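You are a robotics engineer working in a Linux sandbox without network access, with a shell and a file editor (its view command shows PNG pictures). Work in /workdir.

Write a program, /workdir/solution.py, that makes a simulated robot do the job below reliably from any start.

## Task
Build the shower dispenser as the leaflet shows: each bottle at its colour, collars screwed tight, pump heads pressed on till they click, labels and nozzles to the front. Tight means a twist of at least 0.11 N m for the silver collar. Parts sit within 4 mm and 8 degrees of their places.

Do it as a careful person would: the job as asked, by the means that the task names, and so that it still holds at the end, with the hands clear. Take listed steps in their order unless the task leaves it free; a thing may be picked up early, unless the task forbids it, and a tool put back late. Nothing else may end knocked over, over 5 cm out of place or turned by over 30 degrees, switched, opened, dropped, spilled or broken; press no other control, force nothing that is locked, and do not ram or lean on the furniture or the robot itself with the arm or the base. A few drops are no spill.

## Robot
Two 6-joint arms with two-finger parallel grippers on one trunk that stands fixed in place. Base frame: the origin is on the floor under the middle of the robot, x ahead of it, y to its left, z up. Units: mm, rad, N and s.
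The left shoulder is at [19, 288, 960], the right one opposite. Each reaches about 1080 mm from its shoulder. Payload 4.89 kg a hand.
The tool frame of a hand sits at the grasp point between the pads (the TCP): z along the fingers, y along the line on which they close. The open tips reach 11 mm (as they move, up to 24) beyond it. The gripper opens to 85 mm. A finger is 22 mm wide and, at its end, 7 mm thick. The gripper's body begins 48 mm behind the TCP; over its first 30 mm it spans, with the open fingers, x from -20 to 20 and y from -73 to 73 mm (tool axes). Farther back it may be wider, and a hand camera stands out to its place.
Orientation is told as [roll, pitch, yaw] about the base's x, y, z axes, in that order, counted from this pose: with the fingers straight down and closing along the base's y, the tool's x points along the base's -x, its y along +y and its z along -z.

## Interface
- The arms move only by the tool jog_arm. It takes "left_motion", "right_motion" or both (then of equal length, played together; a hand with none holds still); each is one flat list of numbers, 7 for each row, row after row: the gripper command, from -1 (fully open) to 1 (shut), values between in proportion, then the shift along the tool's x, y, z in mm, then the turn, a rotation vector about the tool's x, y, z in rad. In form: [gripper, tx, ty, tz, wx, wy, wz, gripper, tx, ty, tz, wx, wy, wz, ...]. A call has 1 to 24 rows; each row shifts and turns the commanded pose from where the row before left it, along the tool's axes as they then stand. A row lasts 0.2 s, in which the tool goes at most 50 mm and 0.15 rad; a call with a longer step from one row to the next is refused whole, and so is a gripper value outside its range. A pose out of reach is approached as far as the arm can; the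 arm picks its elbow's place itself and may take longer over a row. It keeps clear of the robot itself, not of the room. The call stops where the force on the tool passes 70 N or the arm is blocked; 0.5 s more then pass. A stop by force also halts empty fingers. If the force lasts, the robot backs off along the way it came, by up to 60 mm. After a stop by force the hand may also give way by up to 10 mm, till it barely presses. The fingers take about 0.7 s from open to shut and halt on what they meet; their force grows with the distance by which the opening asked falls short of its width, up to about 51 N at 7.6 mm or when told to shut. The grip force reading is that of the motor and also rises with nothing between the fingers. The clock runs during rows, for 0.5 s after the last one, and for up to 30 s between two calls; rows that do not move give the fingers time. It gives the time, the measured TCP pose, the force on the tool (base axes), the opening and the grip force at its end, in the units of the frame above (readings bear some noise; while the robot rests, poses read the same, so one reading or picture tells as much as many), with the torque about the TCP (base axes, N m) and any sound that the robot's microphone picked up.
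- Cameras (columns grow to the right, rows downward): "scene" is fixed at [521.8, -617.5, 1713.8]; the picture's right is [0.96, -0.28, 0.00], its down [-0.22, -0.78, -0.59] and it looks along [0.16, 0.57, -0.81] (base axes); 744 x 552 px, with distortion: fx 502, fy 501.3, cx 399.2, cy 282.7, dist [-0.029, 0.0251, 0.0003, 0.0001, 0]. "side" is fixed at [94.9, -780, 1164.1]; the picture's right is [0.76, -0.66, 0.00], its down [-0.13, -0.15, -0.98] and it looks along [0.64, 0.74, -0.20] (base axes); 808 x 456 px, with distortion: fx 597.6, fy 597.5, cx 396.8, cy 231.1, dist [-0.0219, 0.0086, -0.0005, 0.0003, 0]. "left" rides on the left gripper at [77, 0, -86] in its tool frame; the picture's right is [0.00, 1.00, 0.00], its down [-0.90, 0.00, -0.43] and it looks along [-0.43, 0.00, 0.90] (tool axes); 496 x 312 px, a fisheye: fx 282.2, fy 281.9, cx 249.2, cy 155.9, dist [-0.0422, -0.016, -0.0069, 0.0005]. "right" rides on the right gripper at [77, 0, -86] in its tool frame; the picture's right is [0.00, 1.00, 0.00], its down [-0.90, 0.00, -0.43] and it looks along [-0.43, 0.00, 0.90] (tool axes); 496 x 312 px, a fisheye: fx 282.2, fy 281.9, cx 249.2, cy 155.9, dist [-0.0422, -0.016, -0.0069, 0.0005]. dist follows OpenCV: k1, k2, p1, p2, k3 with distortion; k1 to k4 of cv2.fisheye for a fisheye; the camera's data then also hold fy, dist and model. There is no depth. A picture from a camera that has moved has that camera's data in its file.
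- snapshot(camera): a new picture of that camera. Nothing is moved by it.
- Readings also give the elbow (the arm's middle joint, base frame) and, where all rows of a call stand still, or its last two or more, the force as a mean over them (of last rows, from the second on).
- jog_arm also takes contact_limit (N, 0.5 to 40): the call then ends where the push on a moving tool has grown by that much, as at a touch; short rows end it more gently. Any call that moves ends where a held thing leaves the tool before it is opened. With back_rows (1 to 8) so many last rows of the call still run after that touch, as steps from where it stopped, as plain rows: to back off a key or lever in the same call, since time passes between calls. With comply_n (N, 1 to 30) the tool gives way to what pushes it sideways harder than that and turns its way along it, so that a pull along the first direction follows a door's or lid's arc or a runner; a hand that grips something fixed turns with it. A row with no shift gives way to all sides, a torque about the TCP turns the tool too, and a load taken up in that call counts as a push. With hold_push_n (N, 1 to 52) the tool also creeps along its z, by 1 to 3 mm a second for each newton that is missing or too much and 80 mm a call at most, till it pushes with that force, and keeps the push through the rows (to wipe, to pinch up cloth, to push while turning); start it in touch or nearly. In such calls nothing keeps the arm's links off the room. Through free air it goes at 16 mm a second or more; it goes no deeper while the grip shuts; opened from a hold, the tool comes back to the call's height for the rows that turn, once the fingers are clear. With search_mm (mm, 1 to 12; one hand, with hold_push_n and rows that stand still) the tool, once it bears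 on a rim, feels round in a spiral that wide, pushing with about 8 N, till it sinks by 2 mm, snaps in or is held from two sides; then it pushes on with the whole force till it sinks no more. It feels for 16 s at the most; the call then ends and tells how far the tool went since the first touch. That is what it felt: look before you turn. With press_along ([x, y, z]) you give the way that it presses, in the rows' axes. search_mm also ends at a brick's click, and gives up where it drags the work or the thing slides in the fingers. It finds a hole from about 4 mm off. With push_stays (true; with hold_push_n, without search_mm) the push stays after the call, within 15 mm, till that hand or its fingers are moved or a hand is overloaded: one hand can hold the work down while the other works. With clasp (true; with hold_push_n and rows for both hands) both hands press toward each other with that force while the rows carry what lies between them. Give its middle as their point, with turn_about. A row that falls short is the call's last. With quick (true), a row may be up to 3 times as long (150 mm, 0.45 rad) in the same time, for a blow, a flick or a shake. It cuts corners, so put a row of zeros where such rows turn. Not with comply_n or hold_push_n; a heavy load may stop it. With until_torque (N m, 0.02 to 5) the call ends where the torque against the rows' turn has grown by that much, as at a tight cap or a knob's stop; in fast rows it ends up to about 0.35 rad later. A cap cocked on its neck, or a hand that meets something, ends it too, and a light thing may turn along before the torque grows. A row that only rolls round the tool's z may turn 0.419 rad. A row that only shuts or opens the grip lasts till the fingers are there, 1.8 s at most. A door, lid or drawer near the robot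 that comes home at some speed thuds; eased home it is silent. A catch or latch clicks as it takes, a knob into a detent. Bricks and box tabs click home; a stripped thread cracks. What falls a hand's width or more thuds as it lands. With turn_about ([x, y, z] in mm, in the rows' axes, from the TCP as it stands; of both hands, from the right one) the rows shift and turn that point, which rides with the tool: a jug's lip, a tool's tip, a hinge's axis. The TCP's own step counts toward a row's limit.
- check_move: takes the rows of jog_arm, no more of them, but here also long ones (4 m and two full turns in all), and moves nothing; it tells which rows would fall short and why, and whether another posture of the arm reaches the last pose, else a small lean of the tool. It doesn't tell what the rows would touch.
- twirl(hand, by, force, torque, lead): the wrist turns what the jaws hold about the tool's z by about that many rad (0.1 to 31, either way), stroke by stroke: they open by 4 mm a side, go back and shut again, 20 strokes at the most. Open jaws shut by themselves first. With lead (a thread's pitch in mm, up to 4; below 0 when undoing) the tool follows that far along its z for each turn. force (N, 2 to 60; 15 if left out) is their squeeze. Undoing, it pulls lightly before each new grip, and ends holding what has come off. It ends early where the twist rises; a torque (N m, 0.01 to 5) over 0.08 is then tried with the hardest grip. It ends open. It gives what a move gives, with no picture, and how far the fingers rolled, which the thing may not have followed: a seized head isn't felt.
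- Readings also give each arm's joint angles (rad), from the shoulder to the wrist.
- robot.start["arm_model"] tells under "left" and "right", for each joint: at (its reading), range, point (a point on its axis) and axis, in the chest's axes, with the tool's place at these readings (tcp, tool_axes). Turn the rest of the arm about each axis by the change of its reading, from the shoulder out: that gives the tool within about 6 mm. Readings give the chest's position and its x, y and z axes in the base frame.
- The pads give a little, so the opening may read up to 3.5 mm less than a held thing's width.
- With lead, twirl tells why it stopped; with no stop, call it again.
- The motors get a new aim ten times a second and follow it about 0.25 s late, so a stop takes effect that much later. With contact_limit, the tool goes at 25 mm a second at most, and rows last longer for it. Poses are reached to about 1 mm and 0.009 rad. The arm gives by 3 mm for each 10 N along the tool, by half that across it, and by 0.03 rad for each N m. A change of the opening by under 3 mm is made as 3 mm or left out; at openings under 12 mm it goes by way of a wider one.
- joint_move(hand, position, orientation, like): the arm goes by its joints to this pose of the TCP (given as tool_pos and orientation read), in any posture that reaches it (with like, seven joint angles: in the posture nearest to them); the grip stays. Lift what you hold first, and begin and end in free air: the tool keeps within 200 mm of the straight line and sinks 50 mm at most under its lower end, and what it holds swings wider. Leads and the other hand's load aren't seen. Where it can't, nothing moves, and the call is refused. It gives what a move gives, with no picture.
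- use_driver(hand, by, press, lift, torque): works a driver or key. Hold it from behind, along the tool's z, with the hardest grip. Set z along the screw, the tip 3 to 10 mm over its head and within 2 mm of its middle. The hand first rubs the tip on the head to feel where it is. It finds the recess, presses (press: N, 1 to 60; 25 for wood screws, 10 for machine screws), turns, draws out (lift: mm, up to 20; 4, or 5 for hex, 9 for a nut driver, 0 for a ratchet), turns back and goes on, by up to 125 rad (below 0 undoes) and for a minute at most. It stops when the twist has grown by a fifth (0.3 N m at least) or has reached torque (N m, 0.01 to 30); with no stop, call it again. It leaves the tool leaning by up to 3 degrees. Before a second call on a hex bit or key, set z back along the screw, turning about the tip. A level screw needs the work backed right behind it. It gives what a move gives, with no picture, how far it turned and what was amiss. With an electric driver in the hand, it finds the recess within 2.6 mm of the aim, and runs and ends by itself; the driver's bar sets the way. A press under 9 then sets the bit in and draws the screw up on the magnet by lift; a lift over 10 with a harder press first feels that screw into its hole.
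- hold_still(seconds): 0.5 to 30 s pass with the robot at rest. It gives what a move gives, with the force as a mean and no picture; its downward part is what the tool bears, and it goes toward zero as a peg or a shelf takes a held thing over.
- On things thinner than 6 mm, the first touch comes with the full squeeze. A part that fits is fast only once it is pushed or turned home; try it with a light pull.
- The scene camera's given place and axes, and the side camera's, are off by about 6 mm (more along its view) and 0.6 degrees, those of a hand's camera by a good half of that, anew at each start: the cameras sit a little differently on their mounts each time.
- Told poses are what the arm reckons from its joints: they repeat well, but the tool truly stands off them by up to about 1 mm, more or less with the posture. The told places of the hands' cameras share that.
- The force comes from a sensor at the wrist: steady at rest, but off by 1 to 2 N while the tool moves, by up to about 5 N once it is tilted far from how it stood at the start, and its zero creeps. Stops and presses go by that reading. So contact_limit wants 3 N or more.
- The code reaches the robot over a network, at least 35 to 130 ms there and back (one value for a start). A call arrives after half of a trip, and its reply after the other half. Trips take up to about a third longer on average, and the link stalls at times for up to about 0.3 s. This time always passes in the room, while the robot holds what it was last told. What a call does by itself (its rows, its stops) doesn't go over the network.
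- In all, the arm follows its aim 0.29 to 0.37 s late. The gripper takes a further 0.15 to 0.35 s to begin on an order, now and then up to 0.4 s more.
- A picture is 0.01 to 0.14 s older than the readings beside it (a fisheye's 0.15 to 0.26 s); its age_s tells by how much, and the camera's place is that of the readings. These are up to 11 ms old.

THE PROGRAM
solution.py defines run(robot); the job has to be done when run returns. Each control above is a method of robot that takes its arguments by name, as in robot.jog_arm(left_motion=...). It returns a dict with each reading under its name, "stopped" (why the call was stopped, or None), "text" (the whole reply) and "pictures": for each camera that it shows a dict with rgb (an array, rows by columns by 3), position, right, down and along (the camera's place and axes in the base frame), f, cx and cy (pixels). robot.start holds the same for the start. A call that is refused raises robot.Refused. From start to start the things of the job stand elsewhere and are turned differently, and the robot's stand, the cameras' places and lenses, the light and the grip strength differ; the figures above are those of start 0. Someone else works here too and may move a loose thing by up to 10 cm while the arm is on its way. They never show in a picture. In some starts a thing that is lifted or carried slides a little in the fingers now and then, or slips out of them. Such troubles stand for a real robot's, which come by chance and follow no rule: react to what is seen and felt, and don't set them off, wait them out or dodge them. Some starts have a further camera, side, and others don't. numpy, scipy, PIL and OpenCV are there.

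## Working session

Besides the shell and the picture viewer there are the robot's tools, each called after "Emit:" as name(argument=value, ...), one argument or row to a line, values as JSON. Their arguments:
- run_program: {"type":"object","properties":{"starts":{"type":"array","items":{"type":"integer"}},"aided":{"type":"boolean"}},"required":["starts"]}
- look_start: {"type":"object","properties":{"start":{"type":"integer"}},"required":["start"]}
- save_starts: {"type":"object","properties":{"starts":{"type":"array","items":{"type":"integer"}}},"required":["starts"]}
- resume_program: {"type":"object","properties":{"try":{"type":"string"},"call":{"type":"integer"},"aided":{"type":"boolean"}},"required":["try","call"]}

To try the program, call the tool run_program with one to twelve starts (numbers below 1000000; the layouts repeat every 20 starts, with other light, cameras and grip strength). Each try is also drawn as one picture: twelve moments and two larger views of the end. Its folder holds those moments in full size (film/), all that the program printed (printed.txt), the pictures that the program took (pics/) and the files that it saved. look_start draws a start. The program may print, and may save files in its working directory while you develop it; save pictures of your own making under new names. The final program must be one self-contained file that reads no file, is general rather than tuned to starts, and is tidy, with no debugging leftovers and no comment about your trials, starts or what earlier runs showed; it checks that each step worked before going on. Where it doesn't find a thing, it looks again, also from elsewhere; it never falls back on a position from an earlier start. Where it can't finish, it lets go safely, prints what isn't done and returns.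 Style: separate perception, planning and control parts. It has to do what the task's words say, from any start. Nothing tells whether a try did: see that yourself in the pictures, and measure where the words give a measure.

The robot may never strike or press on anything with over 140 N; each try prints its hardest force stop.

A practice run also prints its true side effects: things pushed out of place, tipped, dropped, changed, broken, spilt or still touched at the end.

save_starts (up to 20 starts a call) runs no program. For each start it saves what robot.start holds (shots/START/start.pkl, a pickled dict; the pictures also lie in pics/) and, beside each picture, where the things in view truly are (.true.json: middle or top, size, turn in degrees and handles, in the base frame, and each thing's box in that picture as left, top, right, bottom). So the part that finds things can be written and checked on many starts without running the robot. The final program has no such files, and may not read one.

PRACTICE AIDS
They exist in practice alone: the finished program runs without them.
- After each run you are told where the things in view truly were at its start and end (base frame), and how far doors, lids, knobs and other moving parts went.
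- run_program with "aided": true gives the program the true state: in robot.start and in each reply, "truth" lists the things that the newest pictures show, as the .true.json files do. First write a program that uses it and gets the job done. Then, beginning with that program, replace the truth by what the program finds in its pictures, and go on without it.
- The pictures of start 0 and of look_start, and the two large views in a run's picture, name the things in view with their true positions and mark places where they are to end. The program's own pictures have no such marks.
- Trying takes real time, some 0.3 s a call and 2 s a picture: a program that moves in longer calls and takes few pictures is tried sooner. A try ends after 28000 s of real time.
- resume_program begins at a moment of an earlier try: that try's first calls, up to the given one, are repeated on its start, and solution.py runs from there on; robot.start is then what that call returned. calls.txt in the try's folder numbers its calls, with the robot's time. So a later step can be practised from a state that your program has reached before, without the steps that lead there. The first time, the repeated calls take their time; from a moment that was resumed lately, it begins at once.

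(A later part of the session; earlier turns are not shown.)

```bash
cd /workdir && cat src/1*.py
```

```text
"""Assembles the three-bottle shower dispenser with two arms and their hand cameras.

Lengths are in mm, angles in rad, forces in N. A pose is a 4 x 4 matrix in the base frame.
A part's frame sits in the middle of its foot, with z up and its front toward -y.
"""
from collections import namedtuple
from functools import lru_cache
from itertools import combinations, permutations, product

import cv2
import numpy as np
from scipy.optimize import least_squares
from scipy.spatial import ConvexHull
from scipy.spatial.transform import Rotation


class Trouble(Exception):
    """A step could not be done."""


# ======================================================================================
# Geometry
# ======================================================================================

EX, EY, EZ = np.eye(3)
FINGERS_DOWN = np.diag([-1.0, 1.0, -1.0, 1.0])


def wrap(angle):
    return (angle + np.pi) % (2 * np.pi) - np.pi


def unit(vectors):
    return vectors / (np.linalg.norm(vectors, axis=-1, keepdims=True) + 1e-12)


def frame(position=(0, 0, 0), turn=(0, 0, 0)):
    """The pose at a position, turned by a rotation vector."""
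    pose = np.eye(4)
    pose[:3, :3] = Rotation.from_rotvec(turn).as_matrix()
    pose[:3, 3] = position
    return pose


def upright(x, y, z, yaw=0.0):
    return frame((x, y, z), yaw * EZ)


def tool_pose(position, yaw=0.0, pitch=0.0):
    """A tool pose: fingers down, leaning by pitch toward the heading yaw."""
    return frame(position, yaw * EZ) @ frame(turn=-pitch * EY) @ FINGERS_DOWN


def place(pose, points):
    return np.asarray(points, float) @ pose[:3, :3].T + pose[:3, 3]


def inverse(pose):
    return np.linalg.inv(pose)


def shifted(pose, shift):
    return frame(shift) @ pose


def at_height(pose, z):
    return shifted(pose, (z - pose[2, 3]) * EZ)


def heading(pose):
    """Yaw of a part; of a tool, the yaw that tool_pose takes."""
    return np.arctan2(-pose[0, 1], pose[1, 1])


def levelled(pose):
    return upright(*pose[:3, 3], heading(pose))


def centred_on(pose, other):
    """The pose shifted on the level till it stands right over the other."""
    return shifted(pose, (other - pose)[:3, 3] * (1, 1, 0))


def tilt(pose):
    return np.arccos(np.clip(pose[2, 2], -1, 1))


def lean(tool):
    """The angle between a tool's fingers and straight down."""
    return np.pi - tilt(tool)


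def backed(tool, distance):
    return tool @ frame(-distance * EZ)


def turn_between(a, b):
    """The rotation vector, in the axes of a, that takes a to b."""
    return Rotation.from_matrix(a[:3, :3].T @ b[:3, :3]).as_rotvec()


def apart(a, b):
    """Level distance between two poses."""
    return np.linalg.norm(a[:2, 3] - b[:2, 3])


def outline(half_x, half_y, radius, centre=(0, 0), spacing=2.0):
    """Evenly spaced points, anticlockwise, round a rectangle with rounded corners."""
    arcs = []
    for quarter, (sx, sy) in enumerate(((1, 1), (-1, 1), (-1, -1), (1, -1))):
        a = (quarter + np.linspace(0, 1, 13)) * np.pi / 2
        arcs.append(np.c_[sx * (half_x - radius) + radius * np.cos(a),
                          sy * (half_y - radius) + radius * np.sin(a)])
    path = np.vstack(arcs + [arcs[0][:1]])
    run = np.r_[0, np.cumsum(np.linalg.norm(np.diff(path, axis=0), axis=1))]
    at = np.linspace(0, run[-1], max(24, int(run[-1] / spacing)), endpoint=False)
    return np.c_[np.interp(at, run, path[:, 0]), np.interp(at, run, path[:, 1])] + centre


def circle(radius, centre=(0, 0)):
    return outline(radius, radius, radius, centre, spacing=1.5)


class Rim:
    """A level closed edge, facing up or down. Round a hole, the material lies outside of it."""

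    def __init__(self, ring, z, hole=False, down=False):
        self.ring, self.z, self.down = ring, z, down
        self.points = np.c_[ring, np.full(len(ring), float(z))]
        self.along = unit(np.roll(self.points, -1, 0) - np.roll(self.points, 1, 0))
        self.outward = np.cross(self.along, EZ) * (-1 if hole else 1)

    def edges(self, eye):
        """Its points with their directions along and outward; none if it faces away from eye."""
        count = len(self.points) if (eye[2] < self.z) == self.down else 0
        return self.points[:count], self.along[:count], self.outward[:count]


class Solid:
    """The convex hull of some points."""

    def __init__(self, points):
        self.points = np.asarray(points, float)
        self.centre = self.points.mean(0)
        self.planes = np.unique(ConvexHull(self.points).equations.round(3), axis=0)

    def distance(self, origin, rays):
        """How far each ray runs before it enters; infinite where it misses."""
        speed = rays @ self.planes[:, :3].T
        crossing = -(self.planes[:, :3] @ origin + self.planes[:, 3]) / np.where(speed == 0, 1e-9, speed)
        enters = np.where(speed < 0, crossing, 0).max(1)
        leaves = np.where(speed >= 0, crossing, np.inf).min(1)
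        return np.where(enters < leaves, enters, np.inf)

    def gap(self, points):
        """About how far each point lies outside; below zero inside."""
        return (points @ self.planes[:, :3].T + self.planes[:, 3]).max(1)


class Prism(Solid):
    """An outline drawn up from one height to another."""

    def __init__(self, ring, low, high):
        self.low, self.high = Rim(ring, low), Rim(ring, high)
        super().__init__(np.vstack([self.low.points, self.high.points]))
        self.skin = np.vstack([Rim(ring, z).points[::2] for z in np.linspace(low, high, 2 + int((high - low) / 15))])

    def contours(self, eye):
        """Points and directions of the edges that may bound it as seen from eye."""
        ring = self.low.ring
        facing = np.sum((eye - self.low.points) * self.low.outward, axis=1) > 0
        points, along = [self.low.points, self.high.points], [self.low.along, self.high.along]
        heights = np.arange(self.low.z + 1, self.high.z, 2.0)
        for i in np.flatnonzero(facing != np.roll(facing, 1)):
            points.append(np.c_[np.tile((ring[i - 1] + ring[i]) / 2, (len(heights), 1)), heights])
            along.append(np.tile(EZ, (len(heights), 1)))
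        return np.vstack(points), np.vstack(along)


def hit_distance(solids, pose, origin, rays):
    """How far each ray runs before it meets one of the solids at this pose."""
    origin, rays = place(inverse(pose), origin), rays @ pose[:3, :3]
    return np.min([solid.distance(origin, rays) for solid in solids], axis=0)


class Silhouette:
    """The boundary of some prisms against what lies behind them."""

    def __init__(self, prisms):
        self.prisms = prisms

    def edges(self, eye):
        """Its points as seen from eye, with their directions along and outward."""
        pieces = []
        for prism in self.prisms:
            points, along = prism.contours(eye)
            outward = unit(np.cross(points - eye, along))
            outward *= np.sign(np.sum(outward * (points - prism.centre), axis=1))[:, None]
            bounds = np.isinf(hit_distance(self.prisms, np.eye(4), eye, unit(points + 0.4 * outward - eye)))
            pieces.append((points[bounds], along[bounds], outward[bounds]))
        return tuple(np.vstack(piece) for piece in zip(*pieces))


# ======================================================================================
# The gripper
# ======================================================================================

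FULLY_OPEN = 85.0
PALM = [Prism(circle(38), -150, -75), Prism(circle(46), -290, -150), Prism(outline(32, 20, 4, (66, 0)), -125, -72)]


def tip_reach(opening):
    """How far the finger tips stand beyond the TCP; they swing on 57 mm links."""
    return 57.0 * np.sqrt(1 - (opening / 114.0 - 0.096) ** 2) - 32.7


@lru_cache(maxsize=None)
def finger_solids(opening):
    """Both fingers in the tool frame, at a whole number of mm of opening."""
    half, tip = opening / 2, tip_reach(opening)
    pad = [(x, half + y, z) for x in (-11.5, 11.5) for y, z in ((0, tip), (7.5, tip), (0, tip - 40), (16, tip - 24))]
    link = [(x * w, y, tip - z) for x in (-1, 1)
            for w, y, z in ((14, half + 6, 17), (14, half + 18, 24), (19, half + 36, 42), (19, half + 3, 42),
                            (20, 75, 70), (20, 0, 70), (20, 62 + half / 4, 120), (20, 0, 120))]
    return [Solid(np.array(points) * (1, side, 1)) for side in (-1, 1) for points in (pad, link)]


# ======================================================================================
# The parts: their sizes and looks
# ======================================================================================

# What sets a thing off in a picture. mix: weights of red, green and blue for each channel;
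# signed: the thing is higher in it than what surrounds it; floor: values under this share
# of the brightness are cut off; strong: the contrast per pixel of a clear edge.
Cue = namedtuple("Cue", "mix signed floor strong")

BRIGHT = Cue(((1 / 3, 1 / 3, 1 / 3),), True, None, 0.04)
FAINT = BRIGHT._replace(strong=0.03)
BLACK = Cue(((-0.15, -0.15, -0.15), (-1, 0, 1)), True, None, 0.06)
WOOD = Cue(((1, 0, -1),), True, None, 0.05)
NOT_WOOD = Cue(((-1, 0, 1),), True, None, 0.05)
ANY_EDGE = Cue(((1 / 3, 1 / 3, 1 / 3), (1, 0, -1), (-0.5, 1, -0.5)), False, None, 0.08)
COLOURS = {"green": Cue(((-1, 1, 0),), True, 0.0, 0.1),
           "purple": Cue(((0, -1, 1),), True, 0.0, 0.1),
           "orange": Cue(((1, -0.85, -0.5),), True, 0.08, 0.1)}

PITCH = 60.0
BOARD_HALF, BOARD_HEIGHT = (135.0, 85.0), 8.0
CADDY_HEIGHT, POCKET_FLOOR = 38.0, 10.0
SHOULDER, NECK_TOP = 85.0, 106.0
PLATE_THICKNESS, RAIL_HEIGHT, RAIL_ROW = 5.0, 9.0, -50.0
PUMP_FLANGE, PUMP_TOP = 90.5, 114.5
COLLAR_HEIGHT, HEAD_HEIGHT = 18.0, 20.0
HOLDER_TOP, PUMP_IN_HOLDER = 80.0, 10.5
BOARD_COLUMNS, HOLDER_ROW, COLLAR_ROW, HEAD_ROW = (-80.0, 0.0, 80.0), 62.0, 5.0, -55.0
THREAD_LEAD, THREAD_ANGLE = 2.65, 18.6
COLLAR_SEAT, HEAD_SEAT = 93.0, 120.0  # over the bottle's foot
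COLLAR_TRAVEL, HEAD_TRAVEL = THREAD_LEAD * THREAD_ANGLE / (2 * np.pi), 8.0

# The support that a fit needs to count as the thing: anywhere, and where it is believed to be.
Proof = namedtuple("Proof", "anywhere in_place", defaults=(0.6, 0.42))
# solids: its body. marks: pairs of edges and the cue that shows them. top: the marks by which
# the next part is aimed at it. period: the turn after which it looks the same, 0 if it is round.
# width: between the pads. hold: how high above its foot the finger tips take it. grips: the
# tool's headings against its own, each with a cost. strays: how it may lie away from its place.
# pinches: how it may be taken when it has fallen.
Kind = namedtuple("Kind", "name solids marks top period width hold grips strays pinches proof",
                  defaults=((), np.pi, 0.0, 0.0, ((0.0, 0), (np.pi, 0)), (), (), Proof()))
Look = namedtuple("Look", "turn period marks")
# lines: those of the part's axes on which the pads may close; without any, it is round there.
Pinch = namedtuple("Pinch", "point width lines", defaults=[()])

_board = [Prism(outline(*BOARD_HALF, 1, spacing=6), 0, BOARD_HEIGHT)]
_stands = [Prism(circle(radius, (x, row)), BOARD_HEIGHT, top) for x in BOARD_COLUMNS
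           for radius, row, top in ((7.3, HOLDER_ROW, HOLDER_TOP), (8.5, COLLAR_ROW, 12), (3.5, HEAD_ROW, 12))]
_rails = [Prism(outline(2.5, 22, 1, (x, RAIL_ROW)), BOARD_HEIGHT, BOARD_HEIGHT + RAIL_HEIGHT) for x in (-30, 30)]
_caddy = [Prism(outline(97.5, 36, 1, spacing=4), 0, CADDY_HEIGHT)]
_pockets = [Rim(outline(23.7, 23.7, 8, (k * PITCH, 0), 3), CADDY_HEIGHT, hole=True) for k in (-1, 0, 1)]
_bottle = [Prism(outline(21.9, 21.9, 7), 3, SHOULDER - 2), Prism(circle(10), SHOULDER - 2, NECK_TOP)]
_mouth = (Rim(circle(8), NECK_TOP, hole=True), BRIGHT)
_plate = [Prism(outline(90, 20, 0.5, spacing=3), 0, PLATE_THICKNESS)]
_plate_holes = [Rim(circle(12, (k * PITCH, 0)), PLATE_THICKNESS, hole=True) for k in (-1, 0, 1)]
_pump = [Prism(circle(2.3), 0, 68), Prism(circle(6.4), 68, PUMP_FLANGE),
         Prism(circle(10.4), PUMP_FLANGE, PUMP_FLANGE + 2), Prism(circle(6), PUMP_FLANGE + 2, PUMP_TOP - 10),
         Prism(circle(4.5), PUMP_TOP - 10, PUMP_TOP)]
_collar = [Prism(circle(15.8), 0, COLLAR_HEIGHT - 0.5)]
_collar_top = [Rim(circle(15.8), COLLAR_HEIGHT - 0.8), Rim(circle(6.6), COLLAR_HEIGHT, hole=True)]
_head = [Prism(circle(10.3), 0, 10), Prism(circle(11.3), 10, HEAD_HEIGHT - 1.5),
         Prism(outline(3.5, 13.5, 1, (0, -21), 1.5), 13, 19)]
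_collar_foot = [Rim(circle(15.6), 0, down=True), Rim(circle(12.3), 0, hole=True, down=True)]
_head_marks = [(Silhouette(_head), BLACK), (Rim(circle(4.8), 0, hole=True, down=True), FAINT)]
_quarter, _full = np.pi / 2, 2 * np.pi


def _marks(edges, cue):
    return [(edge, cue) for edge in edges]


def _bottle_kind(colour):
    marks = [(Silhouette(_bottle), COLOURS[colour]), _mouth]
    return Kind(colour + " bottle", _bottle, marks, [_mouth], period=_quarter, width=45.0, hold=62.0,
                strays=[Look(_quarter * EX, _full, marks[:1])], pinches=[Pinch((0, 0, 55), 45.0, (EX, EY))],
                proof=Proof(anywhere=0.52))


BOARD = Kind("board", [], [(Silhouette(_board), WOOD)], proof=Proof(0.62, 0.57))
BOTTLE_BOARD, PUMP_BOARD = BOARD._replace(solids=_rails), BOARD._replace(solids=_stands)
CADDY = Kind("caddy", _caddy, _marks([_caddy[0].high] + _pockets, BRIGHT), width=72.0, hold=14.5,
             proof=Proof(0.75, 0.52))
BOTTLES = {colour: _bottle_kind(colour) for colour in COLOURS}
PLATE = Kind("lock plate", _plate, _marks([Silhouette(_plate)] + _plate_holes, ANY_EDGE), width=40.0, hold=-1.4,
             pinches=[Pinch((0, 0, PLATE_THICKNESS), 40.0, (EY,))])
PUMP = Kind("pump", _pump, [], [(Silhouette(_pump[2:]), BRIGHT)], period=0, width=12.0, hold=95.0,
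            grips=[(_quarter, 0)], strays=[Look(1.49 * EX, _full, [(Silhouette(_pump), BRIGHT)])],
            pinches=[Pinch((0, 0, PUMP_FLANGE + 1), 21.0)])
COLLAR = Kind("collar", _collar, _marks(_collar_top, NOT_WOOD), _marks(_collar_top, ANY_EDGE), period=0,
              width=32.0, hold=2.7, grips=[(_quarter, 0)],
              strays=[Look(0 * EX, 0, _marks(_collar_top, ANY_EDGE)), Look(np.pi * EX, 0, _marks(_collar_foot, ANY_EDGE)),
                      Look(_quarter * EX, _full, _marks([Silhouette(_collar), *_collar_top, *_collar_foot], ANY_EDGE))],
              pinches=[Pinch((0, 0, 9), 32.0)])
HEAD = Kind("pump head", _head, _head_marks, period=_full, width=22.6, hold=3.0,
            grips=[(side * _quarter + skew, 10 * abs(skew) + 4 * (side < 0))
                   for side in (1, -1) for skew in (0, -0.25, 0.25, -0.5, 0.5)],
            strays=[Look(turn * EY, _full, _head_marks) for turn in (np.pi, _quarter, -_quarter)],
            pinches=[Pinch((0, 0, 11), 22.6), Pinch((0, -11.6, 16), 45.8, (EY,))])


def skin(kind, pose):
    """Points all over a part."""
    return place(pose, np.vstack([solid.skin for solid in kind.solids]))


def middle(kind, pose):
    points = skin(kind, pose)
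    return (points.min(0) + points.max(0)) / 2


def resting(kind, pose, surface):
    """The pose moved up or down till the part lies on the surface."""
    if tilt(pose) < 1e-6:
        return at_height(pose, surface)
    return shifted(pose, (surface - skin(kind, pose)[:, 2].min()) * EZ)


def squeezed(pinch, held):
    """A part's pose in the tool frame once the pads have turned it square to them."""
    closing = held[1, :3]
    lines = [side * line for line in pinch.lines for side in (1, -1)] or [unit(closing * (1, 1, 0))]
    line = max(lines, key=lambda line: line @ closing)
    turn = unit(np.cross(line, closing)) * np.arccos(min(line @ closing, 1))
    return held @ frame(pinch.point, turn) @ frame(np.negative(pinch.point))


def gap_to(solids, pose, points):
    """About how far each point lies outside of the solids at this pose; below zero inside."""
    points = place(inverse(pose), points)
    return np.min([solid.gap(points) for solid in solids], axis=0)
```

```bash
cd /workdir && cat dev/harness.py && cat dev/droplab.py && cat dev/sum.py dev/seg.py dev/show.py
```

```text
# ---------------- dev harness ----------------
import pickle, traceback, time as _time
np.set_printoptions(precision=1, suppress=True, linewidth=200)
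_LOG = open('log.txt', 'w'); _S = {'n': 0, 'truth': None, 't': 0}
def _log(*a): print(f"{_S['t']:.0f}s", *a, file=_LOG, flush=True)
_print = print
def print(*a, **k):
    _print(*a, **k)
    if 'file' not in k: _log('PRINT', *a)
def _true(kind, pose):
    key = {'pump': 'white pump', 'pump head': 'head', 'lock plate': 'plate', 'board': 'board'}.get(kind.name, kind.name.split()[0])
    best = None
    for x in _S['truth'] or []:
        if key in x['name'] and 'size' in x and (key == 'board' or 'board' not in x['name']):
            a = np.radians(x['yaw']); c = np.array(x['centre'])
            if key == 'head': c = c + 11.5 * np.array([-np.sin(a), np.cos(a), 0])
            c[2] = x['foot_top_z'][0]; d = pose[:3, 3] - c
            if tilt(pose) > .5 or x['tilt'] > 30: d = middle(kind, pose) - x['centre']
            per = kind.period or 1e-9
            if best is None or np.linalg.norm(d) < np.linalg.norm(best[:3]): best = np.r_[d, np.degrees((heading(pose) - a + per / 2) % per - per / 2), x['tilt']]
    return '' if best is None else f'err {best}'
def _wrap(cls, name, after):
    f = getattr(cls, name)
    def g(*a, **k):
        try: r = f(*a, **k)
        except Exception as e:
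            if name in ('take', 'bring', 'inspect', 'screw_tight'): _log(name, 'RAISED', repr(e)[:150])
            raise
        try: after(r, *a, **k)
        except Exception: _log('logerr', traceback.format_exc())
        return r
    setattr(cls, name, g)
def _read(r, arm, reply):
    _S['t'] = reply['t']
    if reply.get('heard'): _log('heard', reply['heard'])
    if reply['stopped'] and 'changed by as much' not in str(reply['stopped']): _log('stopped', str(reply['stopped'])[:140])
_wrap(Arm, '_read', _read)
def _look(v, arm):
    _S['n'] += 1
    tag = '-'.join([f.name for f in traceback.extract_stack() if f.name in ('survey', 'set_out_caddy', 'find', 'find_again', 'find_label', 'take', 'close_in', 'aim', 'inspect', 'fit_bottles', 'fit_plate', 'fit_pumps', 'fit_collars', 'fit_heads', 'examine', 'true_up', 'slide_caddy')])
    job = _S['job']
    pickle.dump(dict(rgb=v.raw, tool=v.tool, w=v.opening, side=arm.side, truth=_S['truth'], cam=arm.camera.__dict__.copy(), counter=job.scene.counter, t=_S['t'],
                     held=arm.held and (arm.held.kind.name, arm.held.pose), boards=[b.pose for b in job.scene.boards],
                     parts=[(p.kind.name, p.pose, type(p.carrier).__name__) for p in job.scene.parts]), open(f"{_S['n']:03d}_{tag}.pkl", 'wb'))
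_wrap(Arm, 'look', _look)
_wrap(Job, '__init__', lambda r, job, robot: _S.update(job=job))
_wrap(Scene, 'refit', lambda f, job, views, part, marks=None, *a, **k: _log(f"#{_S['n']} refit {part.kind.name}{' top' if marks else ''} sup {f.support:.2f} n{f.edges} d", (f.pose - part.pose)[:3, 3], f'{np.degrees(wrap(heading(f.pose) - heading(part.pose))):.1f}', _true(part.kind, f.pose)))
for _n in ('sight_upright', 'sight_stray'): _wrap(Scene, _n, lambda r, job, views, kind, *a, **k: _log(f"#{_S['n']} sight {kind.name}", [f'{p.pose[:3, 3]} {np.degrees(heading(p.pose)):.0f} t{np.degrees(tilt(p.pose)):.0f} ' + _true(kind, p.pose) for p in r]))
_wrap(Handling, 'take', lambda r, job, arm, part, *a: _log(f'took {part.kind.name} w {arm.opening} yaw {np.degrees(heading(arm.pose)):.0f} lean {np.degrees(lean(arm.pose)):.0f} cost {a[0].cost:.0f} at', arm.pose[:3, 3]))
_cg = Handling.check_grip
def _check_grip(job, arm, view, doubted):
    before = arm.held.pose; _cg(job, arm, view, doubted); R = arm.pose[:3, :3]; after = arm.held.pose
    _log(f"#{_S['n']} grip {arm.held.kind.name} w {arm.opening} sup 1 d", (after - before)[:3, 3] @ R, np.degrees(before[:3, :3] @ turn_between(before, after) @ R), 'after', _true(arm.held.kind, after))
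Handling.check_grip = _check_grip
_wrap(Handling, 'lower_into', lambda r, job, arm, pose, slack: _log('lowered', arm.held.kind.name, r, 'off', (arm.held.pose - pose)[:3, 3], 'F', arm.force))
_wrap(Arm, 'approach', lambda r, arm, goal, **k: r and arm.pose[2, 3] - goal[2, 3] > 4 and _log('FEEL caught at', (arm.pose - goal)[:3, 3], arm.force))
_wrap(Scene, 'sight_seated', lambda r, sc, views, part: _log(f"#{_S['n']} seated {part.kind.name}", 'NOT' if r is None else _true(part.kind, r)))
_wrap(Arm, 'roll', lambda r, arm, angle, *a, **k: angle > 0 and _log(f'roll {angle:.2f} -> {arm.reach.roll(arm.pose):.2f} z {arm.pose[2, 3]} F', arm.force, f'M {arm.moment[2]:.3f}', r))
_wrap(Arm, 'press', lambda r, arm, t, f, *a: _log('pressed', f, arm.clicked, arm.pose[2, 3], arm.force))
_wrap(Job, 'survey', lambda r, job: _log('counter', job.scene.counter, [_true(BOARD, b.pose) for b in job.scene.boards]))
_wrap(Job, 'face_tags', lambda r, job, v: _log('tags', r, job.scene.caddy.pose[:3, 3], np.degrees(heading(job.scene.caddy.pose)).round()))
_ch = Arm._check_hold
def _check_hold(arm):
    part = arm.held
    try: _ch(arm)
    except Lost:
        _log('SLIP', part.kind.name, 'at', part.pose[:3, 3], 'from', _S['job'].taken_from[:3, 3], 'caddy', _S['job'].scene.caddy.pose[:3, 3]); raise
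Arm._check_hold = _check_hold
_run = run
class _Spy:
    def __init__(s, robot): s._r = robot
    def __getattr__(s, k): return getattr(s._r, k)
    def snapshot(s, **k):
        reply = s._r.snapshot(**k); t = reply.get('truth')
        if t is not None: _S['truth'] = t['things'] if isinstance(t, dict) else t
        return reply
def run(robot):
    t0 = _time.time()
    try: _run(_Spy(robot))
    except Exception: _print(traceback.format_exc()[-900:]); _log(traceback.format_exc())
    _print(f"t {_S['t']:.0f} pics {_S['n']} real {_time.time() - t0:.0f}")

# ---------------- drop injection (practice only) ----------------
_D = {'rows': None, 'rng': None, 'seen': [], 'notes': [], 'dropped': False}
_CHANCE = {'bottle': .2, 'plate': .35, 'pump': .1, 'collar': .1, 'head': .4}
def print(*a, **k):
    if 'file' in k: _print(*a, **k)
    else: _log('PRINT', *a)
_bring = Job.bring
def _bring_drop(job, arm, part, fitting):
    if not any(f is fitting for f in _D['seen']):
        _D['seen'].append(fitting)
        if _D['rng'].random() < _CHANCE[part.kind.name.split()[-1]]: _D['rows'] = int(_D['rng'].integers(1, 30))
    try: return _bring(job, arm, part, fitting)
    finally: _D['rows'] = None
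Job.bring = _bring_drop
_play = Arm.play
def _play_drop(arm, steps, **options):
    k = _D['rows']
    if arm.held and k is not None and not options:
        if len(steps) <= k: _D['rows'] -= len(steps)
        else:
            _D['rows'] = None; _D['dropped'] = True
            if k > 20: _play(arm, steps[:k - 20]); steps, k = steps[k - 20:], 20
            wide = 1 - 2 * (arm.opening + 7) / 85
            rows = [(1, *s) for s in steps[:k]] + [(wide, *s) for s in (list(steps[k:k + 3]) + [np.zeros(6)] * 3)[:3]]
            arm._read(arm.robot.jog_arm(**{arm.side + '_motion': [float(v) for r in rows for v in r]}))
            _log('DROP', arm.held.kind.name, arm.held.pose[:3, 3], 'rows', k)
            arm._read(arm.robot.jog_arm(**{arm.side + '_motion': [1., 0, 0, 0, 0, 0, 0]}))
            arm._check_hold(); _log('DROP failed'); _D['dropped'] = False
            raise Upset('no drop')
    return _play(arm, steps, **options)
Arm.play = _play_drop
_build_in = Job.build_in
def _build_in_lab(job, arm, fitting):
    _D['dropped'] = False; t0 = _S['t']
    if any(b is None for b in fitting.below): return None
    try: part = _build_in(job, arm, fitting); res = 'ok'
    except Trouble as t:
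        part, res = None, 'FAIL ' + str(t)[:40]
        if arm.held: job.set_down(arm, job.taken_from)
    if _D['dropped'] or part is None:
        _D['notes'].append(f"{fitting.kind.name.split()[-1]}@{t0:.0f}+{_S['t'] - t0:.0f} {res}"); _log('RESULT', _D['notes'][-1])
    return part
Job.build_in = _build_in_lab
_top = Job.top_each_bottle
def _top_lab(job, *a):
    job.stacks = {k: s for k, s in job.stacks.items() if s and s[-1] is not None}
    _top(job, *a)
Job.top_each_bottle = _top_lab
_run2 = run
def run(robot):
    _D['rng'] = np.random.default_rng(int(abs(robot.start['left_tool_pos'][0]) * 10 + abs(robot.start['right_tool_pos'][1]) * 1e4) + _SEED)
    _run2(robot); _print('; '.join(_D['notes']))
_SEED = 5
#!/usr/bin/env python
# dev/sum.py RUNPREFIX : short digest of logs
import sys,glob,re
import numpy as np
for d in sorted(glob.glob(f'/workdir/runs/{sys.argv[1]}_start*'),key=lambda d:int(d.split('start')[-1])):
    print('==',d.split('/')[-1])
    try: L=open(d+'/log.txt').read().splitlines()
    except Exception: print('no log'); continue
    for l in L:
        show=any(k in l for k in ('PRINT','RAISED','FEEL','logerr','Error','False off','pressed False','thud','crack','SLIP','SHOVE','SLID','DROP','RESULT'))
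        if ' stopped ' in l and 'torque grew' not in l: show=True
        m=re.search(r'err \[([^\]]*)\]',l)
        if m and (' refit ' in l or ' grip ' in l) and 'board' not in l:
            e=np.array(m.group(1).split(),float); sup=float(re.search(r'sup (\S+)',l).group(1))
            if np.hypot(*e[:2])>2.6 or abs(e[2])>3.5 or abs(e[3])>4 or e[4]>4 or (sup<.55 and ' refit ' in l and ' n0 ' not in l): show=True
        if show: print(re.sub(r'\s+',' ',l).replace('[ ','[').replace(' ]',']')[:170])
#!/usr/bin/env python
# dev/seg.py RUN T0 T1 : log lines between two sim times
import sys,re
for l in open(f'/workdir/runs/{sys.argv[1]}/log.txt'):
    m=re.match(r'(\d+)s ',l)
    if m and int(sys.argv[2])<=int(m.group(1))<=int(sys.argv[3]) and ' roll ' not in l and not re.search(r'sight \S+( \S+)? \[\]',l):
        print(re.sub(r'\s+',' ',l).replace('[ ','[').replace(' ]',']')[:int(sys.argv[4]) if len(sys.argv)>4 else 170])
#!/usr/bin/env python
# dev/show.py RUN n n n ... : sheet of pictures
exec(open('/workdir/dev/off.py').read())
R=Run(sys.argv[1]); ims=[]
for n in map(int,sys.argv[2:]):
    p=R[n]; a=np.ascontiguousarray(p['rgb'][...,::-1])
    cv2.putText(a,f"{n} {p['tag'][-22:]} {p['t']:.0f}s",(4,14),0,.45,(0,255,255),1); ims.append(a)
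    print(n,p['tcp'],'yaw',np.degrees(heading(p['tool'])).round(),'lean',np.degrees(lean(p['tool'])).round(),'w',p['w'])
sheet(ims,3)
```

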